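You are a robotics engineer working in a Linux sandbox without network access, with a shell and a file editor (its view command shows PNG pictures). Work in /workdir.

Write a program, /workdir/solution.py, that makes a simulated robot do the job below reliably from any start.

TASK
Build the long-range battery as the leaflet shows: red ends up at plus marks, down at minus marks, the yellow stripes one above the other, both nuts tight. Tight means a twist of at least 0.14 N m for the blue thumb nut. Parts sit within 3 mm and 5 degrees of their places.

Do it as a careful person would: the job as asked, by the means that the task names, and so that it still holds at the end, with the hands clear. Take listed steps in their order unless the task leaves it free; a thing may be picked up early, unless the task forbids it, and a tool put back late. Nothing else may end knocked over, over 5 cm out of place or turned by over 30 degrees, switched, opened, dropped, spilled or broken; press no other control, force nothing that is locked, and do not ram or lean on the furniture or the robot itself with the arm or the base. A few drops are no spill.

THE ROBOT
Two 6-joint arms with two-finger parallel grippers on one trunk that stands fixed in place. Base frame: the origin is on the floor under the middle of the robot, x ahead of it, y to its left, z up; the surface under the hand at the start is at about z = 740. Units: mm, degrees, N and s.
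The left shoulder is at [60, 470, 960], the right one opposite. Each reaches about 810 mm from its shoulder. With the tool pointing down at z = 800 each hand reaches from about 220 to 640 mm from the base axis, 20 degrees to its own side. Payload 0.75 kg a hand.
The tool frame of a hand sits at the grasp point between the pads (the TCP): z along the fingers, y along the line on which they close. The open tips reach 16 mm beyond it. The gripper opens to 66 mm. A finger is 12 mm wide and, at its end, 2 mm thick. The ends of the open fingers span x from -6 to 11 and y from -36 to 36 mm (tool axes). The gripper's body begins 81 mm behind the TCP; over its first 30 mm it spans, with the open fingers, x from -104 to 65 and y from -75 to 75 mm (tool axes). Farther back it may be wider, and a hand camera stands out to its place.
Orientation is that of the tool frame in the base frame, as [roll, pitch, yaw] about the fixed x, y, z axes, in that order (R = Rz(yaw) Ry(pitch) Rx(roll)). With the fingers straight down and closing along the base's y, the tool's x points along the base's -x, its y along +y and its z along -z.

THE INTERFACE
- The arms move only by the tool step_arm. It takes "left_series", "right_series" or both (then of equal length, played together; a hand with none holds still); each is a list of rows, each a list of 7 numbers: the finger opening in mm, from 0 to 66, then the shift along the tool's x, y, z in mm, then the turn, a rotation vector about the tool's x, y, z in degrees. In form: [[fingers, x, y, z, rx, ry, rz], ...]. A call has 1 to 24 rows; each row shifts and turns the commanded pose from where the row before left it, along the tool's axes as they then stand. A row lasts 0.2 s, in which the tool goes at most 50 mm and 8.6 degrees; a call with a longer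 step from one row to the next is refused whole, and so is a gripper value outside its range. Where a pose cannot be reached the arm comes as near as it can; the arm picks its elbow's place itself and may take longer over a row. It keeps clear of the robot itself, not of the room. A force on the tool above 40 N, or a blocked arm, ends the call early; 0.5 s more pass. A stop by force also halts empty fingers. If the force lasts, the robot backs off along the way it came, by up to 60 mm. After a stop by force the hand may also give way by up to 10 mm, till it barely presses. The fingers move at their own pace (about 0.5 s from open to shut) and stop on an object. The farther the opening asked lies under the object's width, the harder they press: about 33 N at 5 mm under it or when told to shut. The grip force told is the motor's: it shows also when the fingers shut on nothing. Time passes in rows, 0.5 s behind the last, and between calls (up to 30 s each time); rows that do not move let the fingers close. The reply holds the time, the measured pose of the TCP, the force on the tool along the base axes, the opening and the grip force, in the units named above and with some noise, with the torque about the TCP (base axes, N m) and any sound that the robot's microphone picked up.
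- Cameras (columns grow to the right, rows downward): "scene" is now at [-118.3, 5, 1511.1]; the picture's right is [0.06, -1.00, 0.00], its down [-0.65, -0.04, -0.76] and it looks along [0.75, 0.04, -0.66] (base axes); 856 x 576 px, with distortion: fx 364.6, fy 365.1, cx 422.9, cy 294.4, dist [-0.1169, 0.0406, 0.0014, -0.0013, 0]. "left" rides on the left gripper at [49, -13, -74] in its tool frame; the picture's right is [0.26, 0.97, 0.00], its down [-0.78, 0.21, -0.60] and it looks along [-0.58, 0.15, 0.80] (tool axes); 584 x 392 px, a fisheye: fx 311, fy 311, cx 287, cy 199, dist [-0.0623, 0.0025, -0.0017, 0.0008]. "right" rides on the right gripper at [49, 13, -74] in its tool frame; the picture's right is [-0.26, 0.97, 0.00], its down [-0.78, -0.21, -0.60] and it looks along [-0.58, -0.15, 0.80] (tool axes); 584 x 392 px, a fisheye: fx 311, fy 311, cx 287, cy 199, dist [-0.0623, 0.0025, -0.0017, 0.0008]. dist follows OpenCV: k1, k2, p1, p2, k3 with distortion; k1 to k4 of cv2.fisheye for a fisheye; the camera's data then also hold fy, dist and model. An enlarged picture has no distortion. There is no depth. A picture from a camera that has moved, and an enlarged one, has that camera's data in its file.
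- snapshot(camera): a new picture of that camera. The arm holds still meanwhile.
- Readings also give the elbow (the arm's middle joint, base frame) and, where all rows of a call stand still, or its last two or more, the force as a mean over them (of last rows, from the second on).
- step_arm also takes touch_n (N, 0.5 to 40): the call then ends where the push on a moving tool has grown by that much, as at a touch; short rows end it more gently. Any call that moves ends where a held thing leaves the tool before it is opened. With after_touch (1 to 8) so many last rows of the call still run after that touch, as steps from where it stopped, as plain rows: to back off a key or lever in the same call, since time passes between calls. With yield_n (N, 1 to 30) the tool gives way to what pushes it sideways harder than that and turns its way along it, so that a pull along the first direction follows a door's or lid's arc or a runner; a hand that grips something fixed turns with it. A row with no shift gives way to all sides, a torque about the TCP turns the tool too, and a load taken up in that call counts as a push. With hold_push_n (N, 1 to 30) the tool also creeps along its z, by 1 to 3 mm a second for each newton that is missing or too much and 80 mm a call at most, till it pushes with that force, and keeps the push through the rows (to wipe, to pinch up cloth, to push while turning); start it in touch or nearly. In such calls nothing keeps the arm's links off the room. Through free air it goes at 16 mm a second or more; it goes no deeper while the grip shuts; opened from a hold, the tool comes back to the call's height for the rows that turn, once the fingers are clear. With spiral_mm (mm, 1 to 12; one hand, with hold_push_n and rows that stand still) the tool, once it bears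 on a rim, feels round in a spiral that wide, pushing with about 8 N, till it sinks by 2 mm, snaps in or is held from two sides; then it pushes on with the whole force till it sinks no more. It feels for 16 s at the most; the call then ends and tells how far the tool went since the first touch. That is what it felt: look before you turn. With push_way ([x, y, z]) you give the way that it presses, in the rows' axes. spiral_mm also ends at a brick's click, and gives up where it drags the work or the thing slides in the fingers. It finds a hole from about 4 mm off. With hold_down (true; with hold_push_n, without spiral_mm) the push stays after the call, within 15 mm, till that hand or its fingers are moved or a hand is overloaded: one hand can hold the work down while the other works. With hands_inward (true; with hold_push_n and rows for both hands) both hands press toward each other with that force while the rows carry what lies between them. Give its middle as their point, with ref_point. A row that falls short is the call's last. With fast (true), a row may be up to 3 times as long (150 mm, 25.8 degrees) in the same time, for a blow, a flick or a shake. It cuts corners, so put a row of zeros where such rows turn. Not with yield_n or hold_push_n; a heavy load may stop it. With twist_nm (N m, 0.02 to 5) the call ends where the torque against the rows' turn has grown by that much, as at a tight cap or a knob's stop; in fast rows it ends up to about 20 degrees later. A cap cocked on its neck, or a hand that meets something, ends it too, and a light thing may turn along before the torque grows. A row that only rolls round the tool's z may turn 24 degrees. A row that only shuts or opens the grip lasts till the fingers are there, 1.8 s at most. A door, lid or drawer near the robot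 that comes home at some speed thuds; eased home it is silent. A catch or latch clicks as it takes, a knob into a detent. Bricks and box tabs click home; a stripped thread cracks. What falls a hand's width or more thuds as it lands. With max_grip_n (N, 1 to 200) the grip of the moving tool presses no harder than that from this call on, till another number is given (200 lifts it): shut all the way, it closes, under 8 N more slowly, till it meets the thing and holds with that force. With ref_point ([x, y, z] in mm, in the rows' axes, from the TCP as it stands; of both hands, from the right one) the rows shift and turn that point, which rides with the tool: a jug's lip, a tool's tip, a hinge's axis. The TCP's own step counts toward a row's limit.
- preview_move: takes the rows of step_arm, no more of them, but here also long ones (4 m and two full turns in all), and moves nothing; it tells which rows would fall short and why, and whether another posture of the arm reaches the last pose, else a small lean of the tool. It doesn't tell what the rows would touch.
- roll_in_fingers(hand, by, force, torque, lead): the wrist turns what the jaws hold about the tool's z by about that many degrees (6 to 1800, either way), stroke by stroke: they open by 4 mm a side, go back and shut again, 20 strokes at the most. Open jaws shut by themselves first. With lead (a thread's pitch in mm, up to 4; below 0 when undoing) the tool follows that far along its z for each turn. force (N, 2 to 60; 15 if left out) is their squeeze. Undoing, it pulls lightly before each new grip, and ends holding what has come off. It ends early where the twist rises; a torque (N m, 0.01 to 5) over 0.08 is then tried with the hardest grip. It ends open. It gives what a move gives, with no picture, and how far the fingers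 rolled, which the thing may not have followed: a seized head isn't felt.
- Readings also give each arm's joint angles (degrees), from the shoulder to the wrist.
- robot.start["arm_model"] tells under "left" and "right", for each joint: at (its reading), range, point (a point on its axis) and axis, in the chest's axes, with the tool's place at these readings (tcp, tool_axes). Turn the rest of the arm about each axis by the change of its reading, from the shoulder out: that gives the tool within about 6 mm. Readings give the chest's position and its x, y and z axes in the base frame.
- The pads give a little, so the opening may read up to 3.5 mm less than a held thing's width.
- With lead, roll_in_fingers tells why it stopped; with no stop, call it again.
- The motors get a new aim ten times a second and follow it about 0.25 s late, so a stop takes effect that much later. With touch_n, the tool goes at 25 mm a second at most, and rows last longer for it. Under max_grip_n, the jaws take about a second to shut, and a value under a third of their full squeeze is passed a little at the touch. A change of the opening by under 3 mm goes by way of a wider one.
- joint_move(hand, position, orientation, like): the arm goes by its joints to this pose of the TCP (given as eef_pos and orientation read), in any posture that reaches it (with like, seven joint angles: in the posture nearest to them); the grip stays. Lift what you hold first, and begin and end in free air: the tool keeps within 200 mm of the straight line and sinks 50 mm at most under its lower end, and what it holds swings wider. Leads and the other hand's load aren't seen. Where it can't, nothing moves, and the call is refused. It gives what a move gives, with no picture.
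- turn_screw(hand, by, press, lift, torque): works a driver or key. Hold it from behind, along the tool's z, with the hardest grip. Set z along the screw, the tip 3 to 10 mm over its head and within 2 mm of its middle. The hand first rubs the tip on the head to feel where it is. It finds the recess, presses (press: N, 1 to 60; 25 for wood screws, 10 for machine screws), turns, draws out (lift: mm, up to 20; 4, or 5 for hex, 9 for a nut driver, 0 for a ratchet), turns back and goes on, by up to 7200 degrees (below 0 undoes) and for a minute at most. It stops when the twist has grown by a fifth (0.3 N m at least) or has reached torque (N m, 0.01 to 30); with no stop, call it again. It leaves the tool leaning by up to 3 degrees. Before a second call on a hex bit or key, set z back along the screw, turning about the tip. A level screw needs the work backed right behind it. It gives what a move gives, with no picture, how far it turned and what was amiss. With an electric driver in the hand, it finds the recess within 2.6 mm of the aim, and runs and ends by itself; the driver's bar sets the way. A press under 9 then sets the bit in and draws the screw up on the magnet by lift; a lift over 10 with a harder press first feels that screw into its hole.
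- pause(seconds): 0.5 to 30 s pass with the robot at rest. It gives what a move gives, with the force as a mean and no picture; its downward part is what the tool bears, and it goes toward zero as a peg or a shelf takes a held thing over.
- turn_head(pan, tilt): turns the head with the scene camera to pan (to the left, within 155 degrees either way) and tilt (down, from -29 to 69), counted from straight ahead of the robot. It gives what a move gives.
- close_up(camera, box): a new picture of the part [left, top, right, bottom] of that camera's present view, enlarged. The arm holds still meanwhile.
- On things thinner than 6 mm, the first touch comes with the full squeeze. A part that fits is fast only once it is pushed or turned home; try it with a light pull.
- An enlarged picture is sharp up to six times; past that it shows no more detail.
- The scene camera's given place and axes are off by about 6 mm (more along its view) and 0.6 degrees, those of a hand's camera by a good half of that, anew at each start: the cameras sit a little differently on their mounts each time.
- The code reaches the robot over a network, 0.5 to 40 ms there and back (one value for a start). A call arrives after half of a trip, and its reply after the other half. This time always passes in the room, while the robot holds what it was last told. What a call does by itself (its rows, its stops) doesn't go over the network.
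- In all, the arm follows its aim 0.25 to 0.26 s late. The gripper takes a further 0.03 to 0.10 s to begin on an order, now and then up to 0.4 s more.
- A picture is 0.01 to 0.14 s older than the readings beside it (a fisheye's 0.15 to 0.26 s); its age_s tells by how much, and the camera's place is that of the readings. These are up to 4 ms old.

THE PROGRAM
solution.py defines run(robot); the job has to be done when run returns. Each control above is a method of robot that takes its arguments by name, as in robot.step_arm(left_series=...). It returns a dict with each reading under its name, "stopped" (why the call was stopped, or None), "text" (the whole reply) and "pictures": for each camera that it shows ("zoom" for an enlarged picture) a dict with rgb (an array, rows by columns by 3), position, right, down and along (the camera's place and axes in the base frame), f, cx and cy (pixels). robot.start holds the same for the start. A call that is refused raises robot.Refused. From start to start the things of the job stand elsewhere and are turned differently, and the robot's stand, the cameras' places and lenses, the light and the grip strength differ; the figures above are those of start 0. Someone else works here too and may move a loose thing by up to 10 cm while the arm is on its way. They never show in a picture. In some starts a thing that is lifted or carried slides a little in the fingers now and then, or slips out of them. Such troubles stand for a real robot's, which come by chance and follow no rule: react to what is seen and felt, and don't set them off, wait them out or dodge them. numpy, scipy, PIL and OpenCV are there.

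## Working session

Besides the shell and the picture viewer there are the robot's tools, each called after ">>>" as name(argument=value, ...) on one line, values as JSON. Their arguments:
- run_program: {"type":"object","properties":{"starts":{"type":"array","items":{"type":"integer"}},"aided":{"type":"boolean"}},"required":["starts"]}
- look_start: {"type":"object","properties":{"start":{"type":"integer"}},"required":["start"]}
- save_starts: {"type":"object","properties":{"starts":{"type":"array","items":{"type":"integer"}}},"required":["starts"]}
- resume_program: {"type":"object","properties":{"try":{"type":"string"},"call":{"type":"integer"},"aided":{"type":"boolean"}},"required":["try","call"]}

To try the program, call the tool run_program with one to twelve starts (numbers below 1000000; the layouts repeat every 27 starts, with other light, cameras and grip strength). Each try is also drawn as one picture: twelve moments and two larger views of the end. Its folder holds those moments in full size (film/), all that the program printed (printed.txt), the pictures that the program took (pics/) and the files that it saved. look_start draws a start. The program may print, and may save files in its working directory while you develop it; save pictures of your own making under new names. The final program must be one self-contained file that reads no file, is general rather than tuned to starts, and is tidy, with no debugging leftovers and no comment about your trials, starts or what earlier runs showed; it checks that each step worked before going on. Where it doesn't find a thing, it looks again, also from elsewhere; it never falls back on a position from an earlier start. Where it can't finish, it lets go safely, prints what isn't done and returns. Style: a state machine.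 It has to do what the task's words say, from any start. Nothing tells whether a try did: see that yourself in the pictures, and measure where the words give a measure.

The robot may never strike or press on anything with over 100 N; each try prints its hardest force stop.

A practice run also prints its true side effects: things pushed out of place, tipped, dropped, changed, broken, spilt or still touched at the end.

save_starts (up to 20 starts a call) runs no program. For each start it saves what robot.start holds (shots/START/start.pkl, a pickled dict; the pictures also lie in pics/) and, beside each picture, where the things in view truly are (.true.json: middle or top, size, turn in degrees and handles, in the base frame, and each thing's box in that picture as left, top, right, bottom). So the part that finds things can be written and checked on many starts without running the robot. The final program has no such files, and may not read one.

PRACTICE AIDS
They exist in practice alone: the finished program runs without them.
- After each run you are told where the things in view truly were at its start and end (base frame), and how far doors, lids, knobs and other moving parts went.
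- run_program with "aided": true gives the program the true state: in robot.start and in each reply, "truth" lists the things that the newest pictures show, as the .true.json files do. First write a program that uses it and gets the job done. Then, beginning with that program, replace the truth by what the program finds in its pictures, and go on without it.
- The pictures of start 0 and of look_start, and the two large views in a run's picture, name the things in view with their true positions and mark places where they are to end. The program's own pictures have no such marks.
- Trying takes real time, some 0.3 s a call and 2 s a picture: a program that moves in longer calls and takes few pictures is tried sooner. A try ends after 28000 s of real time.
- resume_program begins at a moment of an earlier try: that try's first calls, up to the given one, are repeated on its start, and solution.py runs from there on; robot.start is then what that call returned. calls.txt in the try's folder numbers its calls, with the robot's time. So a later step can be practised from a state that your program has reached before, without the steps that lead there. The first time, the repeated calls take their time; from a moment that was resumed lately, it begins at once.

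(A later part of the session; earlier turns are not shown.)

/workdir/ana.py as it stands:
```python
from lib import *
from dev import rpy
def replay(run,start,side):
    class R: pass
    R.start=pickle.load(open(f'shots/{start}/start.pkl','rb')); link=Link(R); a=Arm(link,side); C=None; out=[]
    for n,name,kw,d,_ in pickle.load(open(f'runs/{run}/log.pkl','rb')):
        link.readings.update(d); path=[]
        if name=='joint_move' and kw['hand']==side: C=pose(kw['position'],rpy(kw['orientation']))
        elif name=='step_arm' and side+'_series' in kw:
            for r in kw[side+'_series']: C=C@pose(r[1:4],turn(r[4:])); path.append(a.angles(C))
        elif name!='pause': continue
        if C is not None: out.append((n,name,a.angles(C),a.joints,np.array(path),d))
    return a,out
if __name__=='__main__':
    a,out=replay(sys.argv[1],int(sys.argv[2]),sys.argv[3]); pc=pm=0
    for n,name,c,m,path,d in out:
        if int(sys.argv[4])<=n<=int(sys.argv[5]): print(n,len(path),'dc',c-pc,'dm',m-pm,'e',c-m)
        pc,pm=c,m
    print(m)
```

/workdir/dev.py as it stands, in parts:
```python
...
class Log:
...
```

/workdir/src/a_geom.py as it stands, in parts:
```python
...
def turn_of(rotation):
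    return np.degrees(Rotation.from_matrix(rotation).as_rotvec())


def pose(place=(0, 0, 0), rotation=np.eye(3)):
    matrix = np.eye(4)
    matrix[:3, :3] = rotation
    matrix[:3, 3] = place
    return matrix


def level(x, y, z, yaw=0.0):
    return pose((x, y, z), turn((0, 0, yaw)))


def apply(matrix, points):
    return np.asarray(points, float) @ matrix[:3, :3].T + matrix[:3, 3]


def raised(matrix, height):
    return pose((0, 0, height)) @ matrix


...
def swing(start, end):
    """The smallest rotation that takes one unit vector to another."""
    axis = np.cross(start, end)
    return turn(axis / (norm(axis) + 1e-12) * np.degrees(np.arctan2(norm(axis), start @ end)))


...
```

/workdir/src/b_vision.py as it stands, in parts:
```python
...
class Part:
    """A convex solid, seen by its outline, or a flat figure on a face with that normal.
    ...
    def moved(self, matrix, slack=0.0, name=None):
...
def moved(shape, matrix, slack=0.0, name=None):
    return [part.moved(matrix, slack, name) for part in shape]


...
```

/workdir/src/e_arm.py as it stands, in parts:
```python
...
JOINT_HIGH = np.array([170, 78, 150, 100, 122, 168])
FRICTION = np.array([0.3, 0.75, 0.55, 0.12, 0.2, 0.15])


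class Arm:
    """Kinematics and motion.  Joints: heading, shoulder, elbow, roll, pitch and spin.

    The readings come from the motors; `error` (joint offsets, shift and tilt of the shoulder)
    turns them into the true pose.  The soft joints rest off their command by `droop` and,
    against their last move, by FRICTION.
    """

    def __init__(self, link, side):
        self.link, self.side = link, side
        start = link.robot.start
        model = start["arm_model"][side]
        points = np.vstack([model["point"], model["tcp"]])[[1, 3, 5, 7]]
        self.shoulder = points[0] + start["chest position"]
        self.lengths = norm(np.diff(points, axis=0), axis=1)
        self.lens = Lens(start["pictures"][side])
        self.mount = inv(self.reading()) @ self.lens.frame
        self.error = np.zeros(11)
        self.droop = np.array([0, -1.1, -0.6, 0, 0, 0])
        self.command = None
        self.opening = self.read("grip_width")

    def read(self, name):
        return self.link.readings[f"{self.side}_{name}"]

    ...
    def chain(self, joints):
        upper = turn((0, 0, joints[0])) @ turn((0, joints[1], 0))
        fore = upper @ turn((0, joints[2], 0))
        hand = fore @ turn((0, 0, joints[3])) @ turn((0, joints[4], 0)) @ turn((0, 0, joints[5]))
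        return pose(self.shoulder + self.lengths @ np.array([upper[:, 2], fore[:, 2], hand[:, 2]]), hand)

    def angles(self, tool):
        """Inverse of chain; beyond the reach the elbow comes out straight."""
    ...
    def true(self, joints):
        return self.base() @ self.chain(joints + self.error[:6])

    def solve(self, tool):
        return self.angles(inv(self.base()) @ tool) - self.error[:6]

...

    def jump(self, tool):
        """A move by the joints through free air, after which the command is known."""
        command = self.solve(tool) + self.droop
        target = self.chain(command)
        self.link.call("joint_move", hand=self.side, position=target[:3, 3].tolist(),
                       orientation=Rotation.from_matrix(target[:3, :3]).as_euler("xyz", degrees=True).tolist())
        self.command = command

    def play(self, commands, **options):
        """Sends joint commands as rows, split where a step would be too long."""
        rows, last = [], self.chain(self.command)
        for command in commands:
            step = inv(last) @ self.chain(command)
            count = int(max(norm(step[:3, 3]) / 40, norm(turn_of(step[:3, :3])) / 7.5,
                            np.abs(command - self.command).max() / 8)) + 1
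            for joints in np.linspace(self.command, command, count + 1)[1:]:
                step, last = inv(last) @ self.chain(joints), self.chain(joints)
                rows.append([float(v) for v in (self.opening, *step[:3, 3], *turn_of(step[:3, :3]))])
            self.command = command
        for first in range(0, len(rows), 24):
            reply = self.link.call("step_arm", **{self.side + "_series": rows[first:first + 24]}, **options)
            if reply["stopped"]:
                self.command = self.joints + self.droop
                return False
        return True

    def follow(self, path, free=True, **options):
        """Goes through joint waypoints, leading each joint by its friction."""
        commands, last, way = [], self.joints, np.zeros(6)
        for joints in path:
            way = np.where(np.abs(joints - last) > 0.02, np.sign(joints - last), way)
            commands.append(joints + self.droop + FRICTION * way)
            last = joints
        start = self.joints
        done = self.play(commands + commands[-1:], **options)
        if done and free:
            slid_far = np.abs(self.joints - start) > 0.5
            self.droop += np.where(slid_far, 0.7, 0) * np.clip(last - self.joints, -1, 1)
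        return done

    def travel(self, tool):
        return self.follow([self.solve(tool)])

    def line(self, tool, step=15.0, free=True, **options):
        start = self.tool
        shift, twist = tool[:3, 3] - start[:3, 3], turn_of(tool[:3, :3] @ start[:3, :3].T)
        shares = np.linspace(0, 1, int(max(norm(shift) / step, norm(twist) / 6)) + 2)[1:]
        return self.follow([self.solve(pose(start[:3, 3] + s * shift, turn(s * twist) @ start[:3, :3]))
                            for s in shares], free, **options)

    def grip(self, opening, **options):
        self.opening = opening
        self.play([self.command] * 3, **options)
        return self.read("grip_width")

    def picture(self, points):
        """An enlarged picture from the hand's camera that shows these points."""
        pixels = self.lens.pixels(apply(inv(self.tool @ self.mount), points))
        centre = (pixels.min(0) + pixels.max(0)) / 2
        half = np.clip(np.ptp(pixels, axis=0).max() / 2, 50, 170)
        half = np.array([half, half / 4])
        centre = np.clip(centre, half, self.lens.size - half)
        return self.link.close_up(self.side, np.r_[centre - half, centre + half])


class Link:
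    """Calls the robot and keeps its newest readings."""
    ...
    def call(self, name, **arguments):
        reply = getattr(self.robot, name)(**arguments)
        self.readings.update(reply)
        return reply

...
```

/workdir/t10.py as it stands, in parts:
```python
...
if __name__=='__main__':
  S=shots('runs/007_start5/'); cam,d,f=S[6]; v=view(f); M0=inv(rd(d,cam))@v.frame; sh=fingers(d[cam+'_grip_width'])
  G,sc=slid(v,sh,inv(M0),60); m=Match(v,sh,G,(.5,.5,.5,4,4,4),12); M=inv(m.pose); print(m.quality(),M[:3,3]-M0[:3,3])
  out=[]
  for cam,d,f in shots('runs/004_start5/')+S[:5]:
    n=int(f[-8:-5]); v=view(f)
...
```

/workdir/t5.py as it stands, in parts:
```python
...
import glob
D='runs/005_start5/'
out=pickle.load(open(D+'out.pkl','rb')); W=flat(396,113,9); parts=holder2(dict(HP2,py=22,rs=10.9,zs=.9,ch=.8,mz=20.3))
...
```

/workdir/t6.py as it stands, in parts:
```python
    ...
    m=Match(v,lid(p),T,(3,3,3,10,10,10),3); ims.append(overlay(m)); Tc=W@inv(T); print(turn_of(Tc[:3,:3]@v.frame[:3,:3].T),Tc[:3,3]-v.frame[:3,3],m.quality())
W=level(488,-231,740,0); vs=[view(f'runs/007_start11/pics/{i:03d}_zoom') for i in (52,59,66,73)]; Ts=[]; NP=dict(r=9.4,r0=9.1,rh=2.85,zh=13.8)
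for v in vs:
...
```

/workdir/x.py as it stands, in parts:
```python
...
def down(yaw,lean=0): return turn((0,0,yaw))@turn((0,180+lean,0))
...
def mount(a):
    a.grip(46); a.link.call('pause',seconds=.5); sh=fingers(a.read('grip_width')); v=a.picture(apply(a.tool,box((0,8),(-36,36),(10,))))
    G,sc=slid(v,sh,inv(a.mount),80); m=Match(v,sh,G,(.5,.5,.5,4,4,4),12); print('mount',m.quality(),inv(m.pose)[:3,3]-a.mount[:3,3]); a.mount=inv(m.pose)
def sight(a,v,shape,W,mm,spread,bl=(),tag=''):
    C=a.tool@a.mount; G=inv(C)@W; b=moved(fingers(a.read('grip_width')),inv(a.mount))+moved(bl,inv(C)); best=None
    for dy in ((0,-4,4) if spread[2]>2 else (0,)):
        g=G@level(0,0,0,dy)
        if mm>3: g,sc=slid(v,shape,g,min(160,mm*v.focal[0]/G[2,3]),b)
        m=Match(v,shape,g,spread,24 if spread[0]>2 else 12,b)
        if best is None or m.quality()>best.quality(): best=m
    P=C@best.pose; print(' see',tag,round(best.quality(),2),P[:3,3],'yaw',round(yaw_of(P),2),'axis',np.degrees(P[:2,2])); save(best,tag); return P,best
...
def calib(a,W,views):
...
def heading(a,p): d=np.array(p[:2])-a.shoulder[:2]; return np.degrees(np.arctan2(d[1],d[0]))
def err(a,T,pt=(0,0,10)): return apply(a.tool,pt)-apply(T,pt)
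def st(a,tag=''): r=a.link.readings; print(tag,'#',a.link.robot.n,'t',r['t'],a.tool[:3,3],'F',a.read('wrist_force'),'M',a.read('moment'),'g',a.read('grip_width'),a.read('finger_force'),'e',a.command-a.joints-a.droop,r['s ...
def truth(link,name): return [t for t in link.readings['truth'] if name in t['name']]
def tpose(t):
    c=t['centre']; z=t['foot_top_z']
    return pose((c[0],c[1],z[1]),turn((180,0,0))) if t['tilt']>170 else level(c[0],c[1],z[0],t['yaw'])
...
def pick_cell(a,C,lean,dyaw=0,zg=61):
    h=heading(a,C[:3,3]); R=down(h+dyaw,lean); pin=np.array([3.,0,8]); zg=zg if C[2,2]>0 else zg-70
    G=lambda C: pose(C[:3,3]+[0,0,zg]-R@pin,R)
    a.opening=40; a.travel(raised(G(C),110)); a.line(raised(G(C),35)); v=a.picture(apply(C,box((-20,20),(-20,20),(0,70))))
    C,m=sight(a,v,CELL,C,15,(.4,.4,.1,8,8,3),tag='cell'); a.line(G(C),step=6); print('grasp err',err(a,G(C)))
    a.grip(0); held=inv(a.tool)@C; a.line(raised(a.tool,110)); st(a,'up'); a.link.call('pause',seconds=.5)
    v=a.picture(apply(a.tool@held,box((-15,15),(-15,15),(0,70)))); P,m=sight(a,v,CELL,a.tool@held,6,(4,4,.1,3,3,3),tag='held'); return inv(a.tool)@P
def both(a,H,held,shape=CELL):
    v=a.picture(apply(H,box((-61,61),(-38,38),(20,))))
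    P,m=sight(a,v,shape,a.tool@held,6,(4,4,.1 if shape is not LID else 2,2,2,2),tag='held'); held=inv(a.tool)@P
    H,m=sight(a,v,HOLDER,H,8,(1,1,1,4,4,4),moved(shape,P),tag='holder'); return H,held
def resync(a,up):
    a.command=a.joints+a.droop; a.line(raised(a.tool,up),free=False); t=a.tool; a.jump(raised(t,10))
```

View /tmp/m.png

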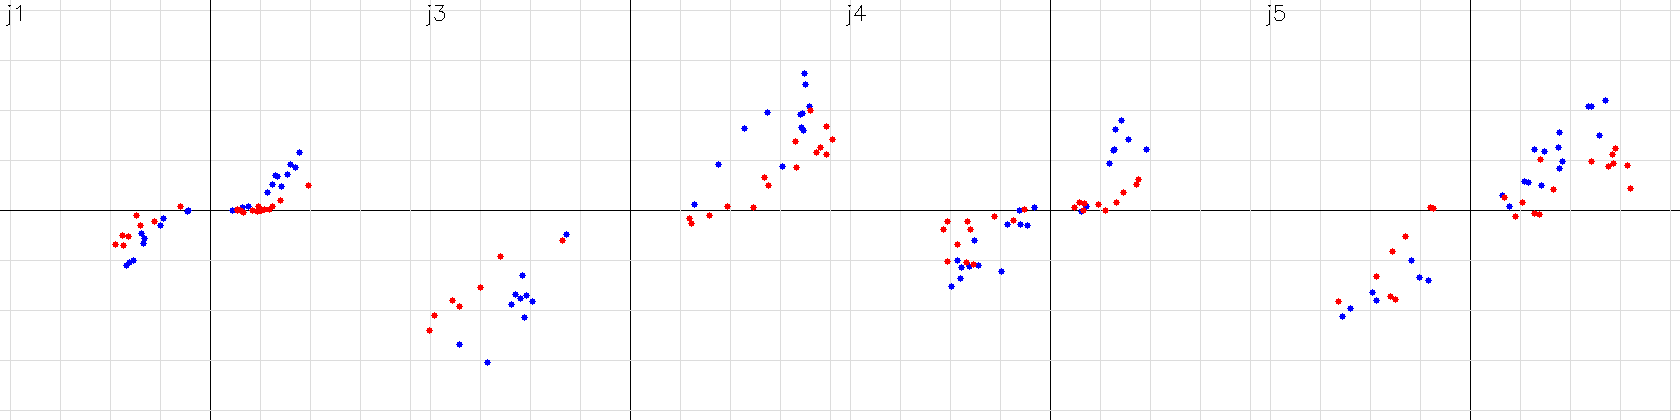

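```bash
cd /workdir && cat > t12.py <<'E'
from ana import *
rows=[]
for run,s,side in (('004_start5',5,'left'),('004_start5',5,'right'),('007_start5',5,'left'),('007_start11',11,'right'),('008_start5',5,'left'),('005_start5',5,'left'),('006_start5',5,'left')):
    try: a,out=replay(run,s,side)
    except Exception as e: print(run,e); continue
    pm=None; R=[]
    for n,name,c,m,path,d in out:
        if pm is not None and name!='pause' and not (run[:3]=='008' and (n==37 or n>=60)):
            p0=apply(a.chain(m),(0,0,-100)); J=np.array([(apply(a.chain(m+np.eye(6)[j]*.1),(0,0,-100))-p0)[2]*10 for j in range(6)])
            R.append((c-m,m-pm,J,m))
        pm=m
    rows.append((run,side,R))
for j in range(6):
    for run,side,R in rows+[('all','',sum([r[2] for r in rows],[]))]:
        S=[(e[j],np.sign(dm[j]),J[j],1) for e,dm,J,m in R if abs(dm[j])>1.5 and abs(e[j])<3]
        if len(S)<7: continue
        S=np.array(S); A=S[:,1:]; x=np.linalg.solve(A.T@A+np.diag([0,1e-3,1e-3 if j in(0,5) else 30]),A.T@S[:,0]); print(j,run,side,len(S),x.round(3),'res',(S[:,0]-A@x).std().round(2),'Jz',S[:,2].min().round(1),S[:,2].max().round(1))
E
python3 t12.py
```

```text
0 004_start5 left 8 [0.37 0.   0.02] res 0.1 Jz 0.0 0.0
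0 008_start5 left 7 [0.23 0.   0.02] res 0.2 Jz 0.0 0.0
0 all  27 [ 0.29  0.   -0.01] res 0.16 Jz 0.0 0.0
1 004_start5 left 30 [0.63 0.11 0.04] res 0.51 Jz -8.6 -3.4
1 004_start5 right 13 [0.69 0.12 0.01] res 0.22 Jz -9.3 -5.9
1 007_start11 right 13 [ 0.61  0.11 -0.  ] res 0.16 Jz -9.6 -5.8
1 008_start5 left 17 [ 0.7   0.13 -0.  ] res 0.2 Jz -10.2 -5.5
1 all  74 [0.65 0.12 0.05] res 0.37 Jz -10.2 -3.4
2 004_start5 left 31 [ 0.43  0.09 -0.01] res 0.26 Jz -4.9 -3.0
2 004_start5 right 15 [ 0.42  0.13 -0.01] res 0.31 Jz -5.5 -3.0
2 007_start11 right 12 [ 0.69  0.18 -0.  ] res 0.24 Jz -4.9 -3.6
2 008_start5 left 22 [ 0.35  0.11 -0.  ] res 0.33 Jz -5.8 -3.7
2 all  84 [ 0.39  0.12 -0.02] res 0.41 Jz -5.8 -3.0
3 004_start5 left 18 [0.23 0.38 0.05] res 0.96 Jz -0.1 0.8
3 004_start5 right 7 [0.14 0.3  0.01] res 0.46 Jz -0.9 0.1
3 all  36 [0.24 0.38 0.01] res 0.79 Jz -0.9 0.8
4 004_start5 left 35 [ 0.01  0.52 -0.05] res 0.48 Jz -0.9 1.1
4 004_start5 right 16 [0.23 0.46 0.01] res 0.18 Jz -1.0 1.1
4 007_start11 right 12 [ 0.18  0.53 -0.03] res 0.26 Jz -0.5 0.8
4 008_start5 left 29 [-0.01  0.47 -0.01] res 0.28 Jz -0.6 0.1
4 all  93 [ 0.05  0.55 -0.04] res 0.37 Jz -1.0 1.1
5 004_start5 left 25 [ 0.35 -0.   -0.14] res 0.75 Jz -0.0 0.0
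5 004_start5 right 9 [ 0.14  0.   -0.06] res 0.42 Jz 0.0 0.0
5 007_start11 right 13 [0.71 0.   0.43] res 0.62 Jz 0.0 0.0
5 008_start5 left 10 [ 0.28 -0.   -0.15] res 0.23 Jz -0.0 0.0
5 all  63 [ 0.36 -0.   -0.02] res 0.63 Jz -0.0 0.0
```

```bash
cd /workdir && python3 - <<'E'
s=open('src/e_arm.py').read()
s=s.replace('''FRICTION = np.array([0.3, 0.75, 0.55, 0.12, 0.2, 0.15])
''','''FRICTION = np.array([0.32, 0.68, 0.42, 0.2, 0.12, 0.22])
SAG = np.array([0, 0.12, 0.12, 0.45, 0.5, 0])
''')
s=s.replace('''The soft joints rest off their command by `droop` and,
    against their last move, by FRICTION.''','''The soft joints stop short of their command by FRICTION
    and sag under the hand's weight.''')
s=s.replace('''        self.droop = np.array([0, -1.1, -0.6, 0, 0, 0])
''','''        self.bias = np.zeros(6)
        self.breakaway = {way: np.array([0.6, 0, 0.75]) for way in (-1, 1)}
''')
s=s.replace('''    def jump(self, tool):''','''    def jacobian(self, joints, point):
        """How far a point of the tool goes for a degree of each joint."""
        places = np.array([apply(self.true(joints + step), point) for step in np.eye(7, 6) * 0.01])
        return (places[:6] - places[6]).T / 0.01

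    def balance(self, joints):
        """The command that pushes no joint away from these angles."""
        return joints + self.bias + SAG * self.jacobian(joints, (0, 0, -100))[2]

    def jump(self, tool):''')
s=s.replace("command = self.solve(tool) + self.droop","command = self.balance(self.solve(tool))").replace("self.command = self.joints + self.droop","self.command = self.joints")
a=s.index("    def follow("); b=s.index("    def travel(")
s=s[:a]+'''    def follow(self, path, free=True, **options):
        """Goes through joint waypoints, leading each joint by its friction."""
        commands, way = [], np.zeros(6)
        start = anchor = self.joints
        for joints in path:
            moving = np.abs(joints - anchor) > 0.15
            way, anchor = np.where(moving, np.sign(joints - anchor), way), np.where(moving, joints, anchor)
            commands.append(self.balance(joints) + FRICTION * way)
        done = self.play(commands + commands[-1:], **options)
        if done and free:
            self.bias += 0.2 * (np.abs(self.joints - start) > 1) * np.clip(path[-1] - self.joints, -0.6, 0.6)
        return done

    def aim(self, tip, goal, tolerance=0.55):
        """Trims the heading and the elbow by short pulses, till the shoulder alone would lower
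        the tip onto the goal.  Returns the miss that it found at first."""
        misses = []
        for _ in range(10):
            joints = self.joints
            speeds = self.jacobian(joints, tip)[:, :3]
            need = np.linalg.solve(speeds, goal - apply(self.true(joints), tip))
            miss = np.abs(need) * norm(speeds - np.outer(speeds[:, 1], speeds[2] / speeds[2, 1]), axis=0)
            misses.append(norm(miss))
            if not 0.15 < need[1] < 1.3:
                self.follow([joints + (0, need[1] - 0.6, 0, 0, 0, 0)], free=False)
                continue
            if norm(miss) < tolerance:
                break
            way = np.where(miss > 0.6 * tolerance, np.sign(need), 0)
            need = np.minimum(np.abs(need), 0.8)
            kick = way * (np.where(way > 0, self.breakaway[1], self.breakaway[-1]) + 1.25 * need)
            kick, centre = np.r_[kick, 0, 0, 0], self.balance(joints)
            self.play([centre, centre + kick, centre + 0.3 * kick])
            gone = (self.joints - joints)[:3] * way
            short = np.where(gone < 0.03, np.maximum(need, 0.1), need - gone)
            for side in (-1, 1):
                self.breakaway[side] += (way == side) * np.clip(0.7 * short, -0.15, 0.15)
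        print('   aim',np.round(misses,1),self.breakaway[1][[0,2]],self.breakaway[-1][[0,2]])
        return misses[0]

    def dip(self, tip, z):
        """Lowers the tip to a height by the shoulder alone; tells how far it stays above it."""
        joints = self.joints
        change = (z - apply(self.tool, tip)[2]) / self.jacobian(joints, tip)[2, 1]
        self.follow([joints + (0, share * change, 0, 0, 0, 0) for share in (0.25, 0.5, 0.75, 1)], free=False)
        return apply(self.tool, tip)[2] - z

'''+s[b:]
open('src/e_arm.py','w').write(s)
s=open('x.py').read()
s=s.replace("a.command-a.joints-a.droop","a.command-a.balance(a.joints)").replace("a.command=a.joints+a.droop; ","a.command=a.joints; ")
s=s.replace("def both(a,H,held,shape=CELL):","def both(a,H,held,shape=CELL,seated=[]):").replace("moved(shape,P),tag='holder')","moved(shape,P)+sum([moved(CELL,H@s) for s in seated],[]),tag='holder')")
s=s.replace("C,m=sight(a,v,CELL,C,15,(.4,.4,.1,8,8,3),tag='cell')","C,m=sight(a,v,CELL,C,15,(.4,.4,.1,8,8,2),[] if C[2,2]>0 else [Part(box((-30,30),(-30,30),(740,760))+[*C[:2,3],0],None)],tag='cell')")
open('x.py','w').write(s)
E
cat > solution.py <<'E'
import sys; sys.path.insert(0,'/workdir')
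from x import *
def run(robot):
    link=Link(Log(robot)); L,Q=Arm(link,'left'),Arm(link,'right')
    H=tpose(truth(link,'holder')[0]); cells=[tpose(t) for t in truth(link,'teal')]
    park={L:pose((300,480,960),down(0)),Q:pose((300,-480,960),down(0))}
    for a in (L,Q): a.jump(park[a]); mount(a)
    h=heading(L,H[:3,3]); calib(L,H,[(h,0),(h+40,-30),(h-50,-25)]); L.travel(park[L])
    h=heading(Q,H[:3,3]); H=calib(Q,H,[(h,-32),(h+25,-38),(h-25,-40)])
    cell=lambda x,y:min(cells,key=lambda c:norm(c[:2,3]-[x,y])); seated=[]
    for a,C,sock,lean,yaw in [(Q,cell(435,-9),(0,22),-30,45),(Q,cell(435,-93),(-25,-22),-32,40),(L,cell(369,440),(0,-22),0,9),(L,cell(502,45),(25,22),-15,-15),(L,cell(616,123),(25,-22),-25,-15),(L,cell(587,-51),(-25,22),-55,-15)][:5]:
        print('=====',a.side,sock); o=L if a is Q else Q; o.travel(park[o])
        held=pick_cell(a,C,lean); up=C[2,2]>0
        def tip(): return apply(held,(0,0,0 if up else 70))
        def target(z,off=(0,0)):
            R=down(yaw,lean); R=swing(R@held[:3,2]*(1 if up else -1),UP)@R
            return pose(apply(H,(sock[0]+off[0],sock[1]+off[1],z))-R@tip(),R)
        off=(sock[0]/10,sock[1]/10)
        a.travel(target(110)); a.line(target(85,off)); H,held=both(a,H,held,seated=seated); a.line(target(40,off),step=8)
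        for attempt in range(5):
            a.follow([a.solve(target(20))-(0,k,0,0,0,0) for k in (.9,.7)])
            for k in range(3):
                H,held=both(a,H,held,seated=seated)
                if a.aim(tip(),apply(H,(*sock,20)))<1: break
            left=a.dip(tip(),H[2,3]+14); print('dip',left,apply(inv(H)@a.tool,tip())-[*sock,0]); st(a)
            if left<3: break
            a.line(raised(a.tool,10),free=False)
        a.line(target(2),step=4,free=False); print('seat',apply(inv(H)@a.tool,tip())-[*sock,0]); st(a)
        a.line(raised(a.tool,.5),free=False); a.grip(28); a.line(raised(a.tool,60)); seated.append(level(*sock,5))
    pickle.dump((H,[(a.mount,a.error,a.bias,a.command,a.opening) for a in (L,Q)]),open('state.pkl','wb'))
    link.call('snapshot',camera='scene')
E
```

```text
(no output)
```

>>> run_program(starts=[5], aided=true)

```text
start 5: the program crashed; ended at 24 s after 16 calls; force stops 0; side effects: none; picture: runs/011_start5/film.png
truly, at the start (base frame, mm): cell holder middle [396.0, 113.0, 784.0], turned 9.0 degrees; teal cell middle [502.0, 45.0, 775.0], turned 144.0 degrees; teal cell middle [435.0, -93.0, 780.0], turned -90.0 degrees; teal cell middle [369.0, 440.0, 775.0], turned 26.0 degrees; teal cell middle [435.0, -9.0, 780.0], turned -90.0 degrees; teal cell middle [587.0, -51.0, 775.0], turned 170.0 degrees; teal cell middle [616.0, 123.0, 780.0], turned -87.0 degrees; contact lid middle [544.0, 457.0, 751.0], turned -78.0 degrees; blue thumb nut middle [402.0, -199.0, 747.0], turned 153.0 degrees; blue thumb nut middle [514.0, -199.0, 747.0], turned 101.0 degrees; cell rack middle [435.0, -51.0, 750.0], turned -90.0 degrees
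truly, at the end (base frame, mm): cell holder middle [396.0, 113.0, 784.0], turned 9.0 degrees; teal cell middle [502.0, 45.0, 775.0], turned 144.0 degrees; teal cell middle [435.0, -93.0, 780.0], turned -90.0 degrees; teal cell middle [369.0, 440.0, 775.0], turned 26.0 degrees; teal cell middle [435.0, -9.0, 780.0], turned -90.0 degrees; teal cell middle [587.0, -51.0, 775.0], turned 170.0 degrees; teal cell middle [616.0, 123.0, 780.0], turned -87.0 degrees; contact lid middle [544.0, 457.0, 751.0], turned -78.0 degrees; blue thumb nut middle [402.0, -199.0, 747.0], turned 153.0 degrees; blue thumb nut middle [514.0, -199.0, 747.0], turned 101.0 degrees; flight stack plate middle [403.0, -698.0, 751.0], turned -87.0 degrees; blue motor arm middle [405.0, -781.0, 760.0], turned 4.0 degrees; red motor arm middle [400.0, -853.0, 760.0], turned 2.0 degrees
mount 0.978494623655914 [ 3.52  0.29 -3.16]
mount 0.978021978021978 [-2.    0.15  3.3 ]
 see cal 0.84 [402.07 120.92 737.99] yaw 4.43 axis [-1.63 -3.53]
cal [ 0.89 -0.45  0.47 -3.78 -1.55 -1.81 -1.82  3.8  -0.35 -0.11  0.01  0.3  -1.01 -0.21] 2.5
 see cal 0.93 [395.98 112.35 739.85] yaw 8.74 axis [0.1  0.07]
cal [ 0.9  -0.45  0.35 -3.7  -1.41 -1.71 -2.03  3.72 -1.01 -0.15  0.04  0.36 -1.   -0.33] 2.6
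 see cal 0.92 [395.84 111.56 740.39] yaw 8.56 axis [-0.11  0.06]
cal [ 0.91 -0.26  0.21 -3.72 -1.47 -1.81 -2.21  4.13 -0.03 -0.11  0.05  0.38 -1.11 -0.26] 3.9
Traceback (most recent call last):
  File "solution.py", line 9, in run
    h=heading(Q,H[:3,3]); H=calib(Q,H,[(h,-32),(h+25,-38),(h-25,-40)])
                            ~~~~~^^^^^^^^^^^^^^^^^^^^^^^^^^^^^^^^^^^^^
  File "/workdir/x.py", line 24, in calib
    R=down(yaw,lean); T=pose(W[:3,3]+[0,0,20]-R@[-10,0,105],R); assert a.reaches(T),a.solve(T); a.travel(T)
                                                                                                ~~~~~~~~^^^
  File "/workdir/src/e_arm.py", line 160, in travel
    return self.follow([self.solve(tool)])
           ~~~~~~~~~~~^^^^^^^^^^^^^^^^^^^^
  File "/workdir/src/e_arm.py", line 120, in follow
    done = self.play(commands + commands[-1:], **options)
  File "/workdir/src/e_arm.py", line 106, in play
    reply = self.link.call("step_arm", **{self.side + "_series": rows[first:first + 24]}, **options)
  File "/workdir/src/e_arm.py", line 191, in call
    reply = getattr(self.robot, name)(**arguments)
  File "/workdir/dev.py", line 13, in g
    r=f(**kw); s.n+=1
Refused: row 15 steps farther than a row can; nothing moved
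```

```bash
cd /workdir && grep -v "see held\|see holder\|^up\|see cal" runs/011_start5/printed.txt | cut -c1-200; grep "see h" runs/011_start5/printed.txt | awk '{printf "%s %s, ", $2,$3}'
```

```text
mount 0.978494623655914 [ 3.52  0.29 -3.16]
mount 0.978021978021978 [-2.    0.15  3.3 ]
cal [ 0.89 -0.45  0.47 -3.78 -1.55 -1.81 -1.82  3.8  -0.35 -0.11  0.01  0.3  -1.01 -0.21] 2.5
cal [ 0.9  -0.45  0.35 -3.7  -1.41 -1.71 -2.03  3.72 -1.01 -0.15  0.04  0.36 -1.   -0.33] 2.6
cal [ 0.91 -0.26  0.21 -3.72 -1.47 -1.81 -2.21  4.13 -0.03 -0.11  0.05  0.38 -1.11 -0.26] 3.9
Traceback (most recent call last):
  File "solution.py", line 9, in run
    h=heading(Q,H[:3,3]); H=calib(Q,H,[(h,-32),(h+25,-38),(h-25,-40)])
                            ~~~~~^^^^^^^^^^^^^^^^^^^^^^^^^^^^^^^^^^^^^
  File "/workdir/x.py", line 24, in calib
    R=down(yaw,lean); T=pose(W[:3,3]+[0,0,20]-R@[-10,0,105],R); assert a.reaches(T),a.solve(T); a.travel(T)
                                                                                                ~~~~~~~~^^^
  File "/workdir/src/e_arm.py", line 160, in travel
    return self.follow([self.solve(tool)])
           ~~~~~~~~~~~^^^^^^^^^^^^^^^^^^^^
  File "/workdir/src/e_arm.py", line 120, in follow
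    done = self.play(commands + commands[-1:], **options)
  File "/workdir/src/e_arm.py", line 106, in play
    reply = self.link.call("step_arm", **{self.side + "_series": rows[first:first + 24]}, **options)
  File "/workdir/src/e_arm.py", line 191, in call
    reply = getattr(self.robot, name)(**arguments)
  File "/workdir/dev.py", line 13, in g
    r=f(**kw); s.n+=1
Refused: row 15 steps farther than a row can; nothing moved
```

```bash
cd /workdir && python3 - <<'E'
s=open('src/e_arm.py').read()
a=s.index("        rows, last = [], self.chain(self.command)"); b=s.index("        for first in range(0, len(rows), 24):")
s=s[:a]+'''        rows = []
        for command in commands:
            for count in itertools.count(int(np.abs(command - self.command).max() / 8) + 1):
                poses = [self.chain(joints) for joints in np.linspace(self.command, command, count + 1)]
                steps = [inv(a) @ b for a, b in zip(poses, poses[1:])]
                steps = np.array([np.r_[step[:3, 3], turn_of(step[:3, :3])] for step in steps])
                if (norm(steps.reshape(-1, 2, 3), axis=2) < (36, 8.3)).all():
                    break
            rows += [[float(self.opening)] + step for step in steps.tolist()]
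            self.command = command
'''+s[b:]
open('src/e_arm.py','w').write(s)
E
```

```text
(no output)
```

>>> run_program(starts=[5], aided=true)

```text
start 5: the program ran to its end; ended at 386 s after 332 calls; force stops 0; side effects: none; picture: runs/012_start5/film.png
truly, at the start (base frame, mm): cell holder middle [396.0, 113.0, 784.0], turned 9.0 degrees; teal cell middle [502.0, 45.0, 775.0], turned 144.0 degrees; teal cell middle [435.0, -93.0, 780.0], turned -90.0 degrees; teal cell middle [369.0, 440.0, 775.0], turned 26.0 degrees; teal cell middle [435.0, -9.0, 780.0], turned -90.0 degrees; teal cell middle [587.0, -51.0, 775.0], turned 170.0 degrees; teal cell middle [616.0, 123.0, 780.0], turned -87.0 degrees; contact lid middle [544.0, 457.0, 751.0], turned -78.0 degrees; blue thumb nut middle [402.0, -199.0, 747.0], turned 153.0 degrees; blue thumb nut middle [514.0, -199.0, 747.0], turned 101.0 degrees; cell rack middle [435.0, -51.0, 750.0], turned -90.0 degrees
truly, at the end (base frame, mm): cell holder middle [396.0, 110.0, 784.0], turned 8.0 degrees; teal cell middle [418.0, 135.0, 779.0], turned 173.0 degrees; teal cell middle [374.0, 84.0, 779.0], turned -88.0 degrees; teal cell middle [399.0, 88.0, 779.0], turned 41.0 degrees; teal cell middle [367.0, 114.0, 770.0], turned -39.0 degrees; teal cell middle [587.0, -51.0, 775.0], turned 170.0 degrees; teal cell middle [424.0, 91.0, 779.0], turned -70.0 degrees; contact lid middle [544.0, 457.0, 751.0], turned -78.0 degrees; blue thumb nut middle [402.0, -199.0, 747.0], turned 153.0 degrees; blue thumb nut middle [514.0, -199.0, 747.0], turned 101.0 degrees; cell rack middle [433.0, -52.0, 750.0], turned -89.0 degrees; cell rack middle [612.0, 166.0, 750.0], turned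 -87.0 degrees; flight stack plate middle [403.0, -698.0, 751.0], turned -87.0 degrees; leaflet middle [806.0, 23.0, 873.0], turned -86.0 degrees; blue motor arm middle [405.0, -781.0, 760.0], turned 4.0 degrees; red motor arm middle [400.0, -853.0, 760.0], turned 2.0 degrees
, -0.03] g 20.0 31.8 e [ 0.04 -1.45  0.18 -0.1  -0.08 -0.23] 
 see held 0.64 [502.68  43.68 846.28] yaw 143.73 axis [ 0.58 -0.07]
 see held 0.66 [419.02 137.66 824.34] yaw 172.58 axis [ 0.17 -0.  ]
 see holder 0.5 [395.79 110.23 739.04] yaw 8.06 axis [ 0.08 -0.2 ]
 see held 0.72 [419.77 133.76 765.39] yaw 172.46 axis [-0.71  0.78]
 see holder 0.56 [395.97 109.72 739.28] yaw 8.01 axis [ 0.02 -0.13]
   aim [0.7 0.1] [0.66 0.83] [ 0.51 -0.14]
dip 1.5110782560891494 [-0.71  0.61 15.46]
 # 279 t 323.5 [418.53 135.26 824.57] F [-0.5, 0.5, 1.3] M [-0.04, 0.07, 0.02] g 20.0 31.9 e [-0.02  0.86 -0.04  0.08  0.29  0.2 ] 
seat [ 0.62 -0.69  5.68]
 # 280 t 325.1 [419.66 134.27 814.79] F [-1.4, 1.0, 6.3] M [0.21, 0.24, 0.01] g 20.0 32.0 e [ 0.01  1.16 -0.09  0.15 -0.17 -0.05] 
===== left (25, -22)
 see cell 0.83 [615.64 121.63 816.03] yaw 0.0 axis [0.08 0.17]
grasp err [ 1.39 -0.65  1.77]
up # 290 t 340.7 [615.4  121.44 920.45] F [0.4, -0.4, -5.1] M [-0.09, -0.03, -0.03] g 20.0 31.8 e [ 0.03 -0.69 -1.44 -0.02  0.82  0.09] 
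 see held 0.88 [614.7  121.6  919.84] yaw 0.06 axis [-0.19  0.22]
 see held 0.75 [427.29  88.31 895.27] yaw 17.0 axis [ 0.07 -0.09]
 see holder 0.86 [396.23 109.95 740.14] yaw 7.95 axis [ 0.04 -0.15]
 see held 0.26 [424.68  89.66 836.17] yaw 16.28 axis [-2.45 -1.19]
 see holder 0.5 [396.14 109.93 739.46] yaw 7.97 axis [ 0.11 -0.09]
   aim [4.3 3.6 3.2 1.8 1.6 1.  1.1 1.4 1.5 1.1] [0.48 0.83] [0.71 0.88]
 see held 0.37 [431.2   90.35 839.31] yaw 17.79 axis [-2.42 -2.37]
 see holder 0.62 [396.31 109.04 739.86] yaw 7.92 axis [0.08 0.11]
   aim [2.1 3.  1.5 1.  1.4 2.1 0.4] [0.51 0.62] [0.66 1.02]
 see held 0.41 [428.7   92.62 833.9 ] yaw 17.95 axis [-2.83 -2.95]
 see holder 0.47 [396.2  109.52 740.01] yaw 7.96 axis [ 0.02 -0.05]
   aim [1.  0.6 1.6 1.2 1.5 1.2 0.4] [0.39 0.59] [0.66 0.88]
dip 5.6889006612985895 [-0.62 -1.1  19.71]
 # 323 t 376.3 [428.6   94.66 830.47] F [-2.9, 1.0, 7.2] M [0.24, 0.15, -0.01] g 20.0 31.7 e [-0.03  1.32 -0.04  0.4   0.2  -0.37] 
 see held 0.27 [423.84  90.72 833.76] yaw 16.69 axis [ 1.15 -0.34]
 see holder 0.5 [396.38 109.69 739.87] yaw 7.95 axis [ 0.06 -0.12]
   aim [0.2] [0.39 0.59] [0.66 0.88]
dip 0.7208569423635254 [-1.02  0.75 14.78]
 # 327 t 380.4 [422.69  91.72 826.16] F [0.8, 0.8, 1.3] M [-0.08, -0.06, -0.01] g 20.0 32.2 e [ 0.01  0.78 -0.1  -0.01  0.36  0.12] 
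seat [-0.02 -0.23  4.33]
 # 328 t 381.9 [424.63  91.53 815.7 ] F [-5.1, 5.8, 5.9] M [0.25, 0.2, 0.08] g 20.0 32.0 e [ 0.24  1.03 -0.54  0.13 -0.11 -0.01]
```

```bash
cd /workdir && grep -v "see held\|see holder\|^up\|^mount" runs/012_start5/printed.txt | tail -n +7| cut -c1-200; grep "see h" runs/012_start5/printed.txt | awk '{printf "%s %s, ", $2,$3}'
```

```text
 see cal 0.8 [396.41 107.42 730.91] yaw 11.51 axis [-1.67  3.56]
cal [-0.35 -0.42  0.39  2.71 -2.21  1.28 -1.32 -3.88 -0.14  0.09  0.03  0.48  0.91 -0.23] 1.7
 see cal 0.77 [395.56 112.51 737.73] yaw 8.68 axis [0.4  0.79]
cal [-0.7  -0.39  0.07  4.01 -1.94 -0.79 -2.19 -4.36 -1.37  0.09  0.05  0.71  0.99  0.5 ] 2.8
 see cal 0.8 [396.05 113.55 739.46] yaw 9.66 axis [0.22 0.1 ]
cal [-0.67 -0.28 -0.22  3.83 -1.81 -0.56 -2.53 -4.88 -1.67  0.06  0.04  0.82  1.11  0.49] 3.6
===== right (0, 22)
 see cell 0.87 [436.05  -7.71 815.89] yaw 0.0 axis [0.03 0.03]
grasp err [-0.78  0.09  0.19]
   aim [2.4 1.2 0.6 1.8 1.3 1.5 0.7 0.2] [0.61 0.9 ] [0.64 0.75]
   aim [1.8 1.3 1.2 1.1 1.  1.  1.  1.5 1.6 1.7] [0.5  0.75] [0.62 0.6 ]
   aim [3.3 4.  5.4 6.7 6.8 6.8 7.  7.3 7.4 7.4] [0.5  0.75] [0.62 0.6 ]
dip 8.850590470372822 [ 3.48  7.46 23.12]
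 # 66 t 86.1 [394.12 140.65 831.01] F [-3.3, -5.6, 6.7] M [-0.03, 0.01, 0.01] g 20.0 32.0 e [ 0.01  2.26 -1.85  0.31  1.23 -0.32] 
   aim [0.1 0.3 0.4 0.5 0.5 0.3 0.3 0.3 0.3 0.2] [0.5  0.75] [0.62 0.6 ]
dip 2.0557018730009986 [ 0.54 -0.7  15.84]
 # 80 t 99.7 [394.13 135.8  831.01] F [-2.9, -5.6, 3.5] M [-0.07, 0.05, 0.03] g 20.0 31.7 e [ 0.    0.14  1.39  0.02 -0.62  0.41] 
seat [ 1.6   0.33 15.85]
 # 81 t 101.5 [394.99 136.84 831.03] F [0.1, -1.2, 6.7] M [0.09, -0.15, -0.01] g 20.0 31.9 e [ -0.07   7.26 -11.7    1.25   6.89  -1.36] 
===== right (-25, -22)
 see cell 0.9 [436.31 -92.76 815.35] yaw 0.0 axis [ 0.06 -0.05]
grasp err [-0.52  1.06 -2.48]
   aim [2.5 3.9 6.6 6.7 6.5 6.5 6.2 5.  3.5 4.5] [0.57 1.8 ] [0.55 0.6 ]
   aim [3.3 4.8 3.3 5.8 3.6 5.8 2.7 4.  6.  4.2] [0.75 2.55] [0.55 0.6 ]
   aim [3.5 5.  3.6 4.8 1.7 2.5 3.2 4.3 1.  2.1] [0.68 2.31] [0.55 0.6 ]
dip 27.390974191296664 [ 8.93  9.52 41.41]
 # 132 t 159.0 [382.73  95.77 847.09] F [-2.5, -5.9, 15.0] M [0.03, 0.19, -0.05] g 20.0 31.7 e [ 0.01  2.49  0.95  0.48  0.22 -0.14] 
   aim [2.3 3.2 4.4 5.4 1.7 4.3 5.6 2.9 4.1 4.4] [1.08 2.19] [0.55 0.6 ]
   aim [2.1 1.8 3.4 5.4 2.2 7.  3.3 2.1 2.6 1.3] [0.8  1.94] [0.42 0.6 ]
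   aim [5.1 4.  2.5 1.4 0.9 0.7 1.6 1.7 1.9 1.2] [0.73 1.94] [0.34 0.81]
dip 9.576952962497103 [ 1.14  2.81 23.6 ]
 # 168 t 196.2 [381.31  93.69 825.99] F [-4.4, -7.8, 11.0] M [-0.12, 0.09, -0.06] g 20.0 32.0 e [-0.02  1.41  0.16  0.05  0.14  0.04] 
   aim [5.4 3.6 4.  4.  3.9 3.8 3.7 3.7 3.7 3.6] [0.73 1.94] [0.34 0.81]
   aim [4.4 4.3 4.8 5.7 1.8 1.  0.8 0.9 1.5 0.4] [0.69 1.79] [0.54 1.04]
   aim [2.7 1.  0.2] [0.69 1.79] [0.54 0.94]
dip 7.868940445654744 [ 1.4   0.8  22.42]
 # 195 t 222.9 [374.32  88.51 824.67] F [-2.1, -6.8, 8.8] M [0.03, 0.03, 0.01] g 20.0 32.6 e [-0.02  1.24  0.2   0.37 -0.12 -0.1 ] 
   aim [1.3 1.1 1.1 1.  1.  0.9 0.9 0.8 0.5 0.5] [0.69 1.79] [0.54 0.94]
   aim [0.4 0.4 0.4] [0.69 1.79] [0.54 0.94]
dip -1.6958334843745888 [-2.05 -1.39 12.34]
 # 212 t 238.4 [372.15  84.22 816.34] F [-1.6, -0.5, 1.7] M [0.02, -0.13, -0.05] g 20.0 32.2 e [-0.01  0.58 -0.08 -0.26  0.1   0.21] 
seat [-0.22 -0.06  4.93]
 # 213 t 239.7 [372.42  84.68 808.87] F [-2.3, -4.1, 9.1] M [-0.34, 0.09, -0.14] g 20.0 32.0 e [-0.18  1.    0.32  0.19 -0.53  0.18] 
===== left (0, -22)
 see cell 0.93 [369.86 440.88 741.37] yaw 26.0 axis [-0.02 -0.3 ]
grasp err [-0.76 -0.19 -0.41]
   aim [1.3 1.2 0.6 1.3 1.  0.6 0.9 1.  0.6 0.8] [0.67 0.78] [0.53 0.62]
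   aim [1.3 0.6 1.4 0.8 1.3 1.5 1.4 1.6 1.4 1.6] [0.66 0.83] [0.5  0.07]
   aim [3.1 4.1 2.  0.5] [0.66 0.83] [ 0.51 -0.14]
dip -0.2255515749453707 [-0.49  0.23 13.91]
 # 258 t 296.0 [401.97  85.22 821.54] F [-2.7, 2.9, 1.6] M [-0.08, 0.01, -0.03] g 20.0 32.7 e [ 0.02  0.46  0.37  0.08 -0.03  0.02] 
seat [-0.55 -0.5   5.71]
 # 259 t 297.5 [400.33  87.77 813.46] F [3.1, -4.1, 3.7] M [0.3, 0.2, 0.08] g 20.0 32.1 e [ 0.31 -0.49  0.85 -0.01 -0.88  0.26] 
===== left (25, 22)
 see cell 0.92 [502.15  44.29 741.63] yaw 144.0 axis [-0.05 -0.17]
grasp err [ 1.02 -0.7   1.16]
   aim [0.7 0.1] [0.66 0.83] [ 0.51 -0.14]
dip 1.5110782560891494 [-0.71  0.61 15.46]
 # 279 t 323.5 [418.53 135.26 824.57] F [-0.5, 0.5, 1.3] M [-0.04, 0.07, 0.02] g 20.0 31.9 e [-0.02  0.86 -0.04  0.08  0.29  0.2 ] 
seat [ 0.62 -0.69  5.68]
 # 280 t 325.1 [419.66 134.27 814.79] F [-1.4, 1.0, 6.3] M [0.21, 0.24, 0.01] g 20.0 32.0 e [ 0.01  1.16 -0.09  0.15 -0.17 -0.05] 
===== left (25, -22)
 see cell 0.83 [615.64 121.63 816.03] yaw 0.0 axis [0.08 0.17]
grasp err [ 1.39 -0.65  1.77]
   aim [4.3 3.6 3.2 1.8 1.6 1.  1.1 1.4 1.5 1.1] [0.48 0.83] [0.71 0.88]
   aim [2.1 3.  1.5 1.  1.4 2.1 0.4] [0.51 0.62] [0.66 1.02]
   aim [1.  0.6 1.6 1.2 1.5 1.2 0.4] [0.39 0.59] [0.66 0.88]
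dip 5.6889006612985895 [-0.62 -1.1  19.71]
 # 323 t 376.3 [428.6   94.66 830.47] F [-2.9, 1.0, 7.2] M [0.24, 0.15, -0.01] g 20.0 31.7 e [-0.03  1.32 -0.04  0.4   0.2  -0.37] 
   aim [0.2] [0.39 0.59] [0.66 0.88]
dip 0.7208569423635254 [-1.02  0.75 14.78]
 # 327 t 380.4 [422.69  91.72 826.16] F [0.8, 0.8, 1.3] M [-0.08, -0.06, -0.01] g 20.0 32.2 e [ 0.01  0.78 -0.1  -0.01  0.36  0.12] 
seat [-0.02 -0.23  4.33]
 # 328 t 381.9 [424.63  91.53 815.7 ] F [-5.1, 5.8, 5.9] M [0.25, 0.2, 0.08] g 20.0 32.0 e [ 0.24  1.03 -0.54  0.13 -0.11 -0.01] 
held 0.88, held 0.68, holder 0.85, held 0.82, holder 0.89, held 0.77, holder 0.87, held 0.8, holder 0.88, held 0.66, holder 0.88, held 0.84, held 0.77, holder 0.51, held 0.74, holder 0.65, held 0.74, holder 0.62, held 0.74, holder 0.65, held 0.75, holder 0.64, held 0.72, holder 0.64, held 0.77, holder 0.61, held 0.78, holder 0.61, held 0.79, holder 0.6, held 0.77, holder 0.6, held 0.78, holder 0.59, held 0.78, holder 0.59, held 0.75, held 0.8, holder 0.69, held 0.7, holder 0.61, held 0.67, holder 0.65, held 0.69, holder 0.7, held 0.64, held 0.66, holder 0.5, held 0.72, holder 0.56, held 0.88, held 0.75, holder 0.86, held 0.26, holder 0.5, held 0.37, holder 0.62, held 0.41, holder 0.47, held 0.27, holder 0.5, 
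```

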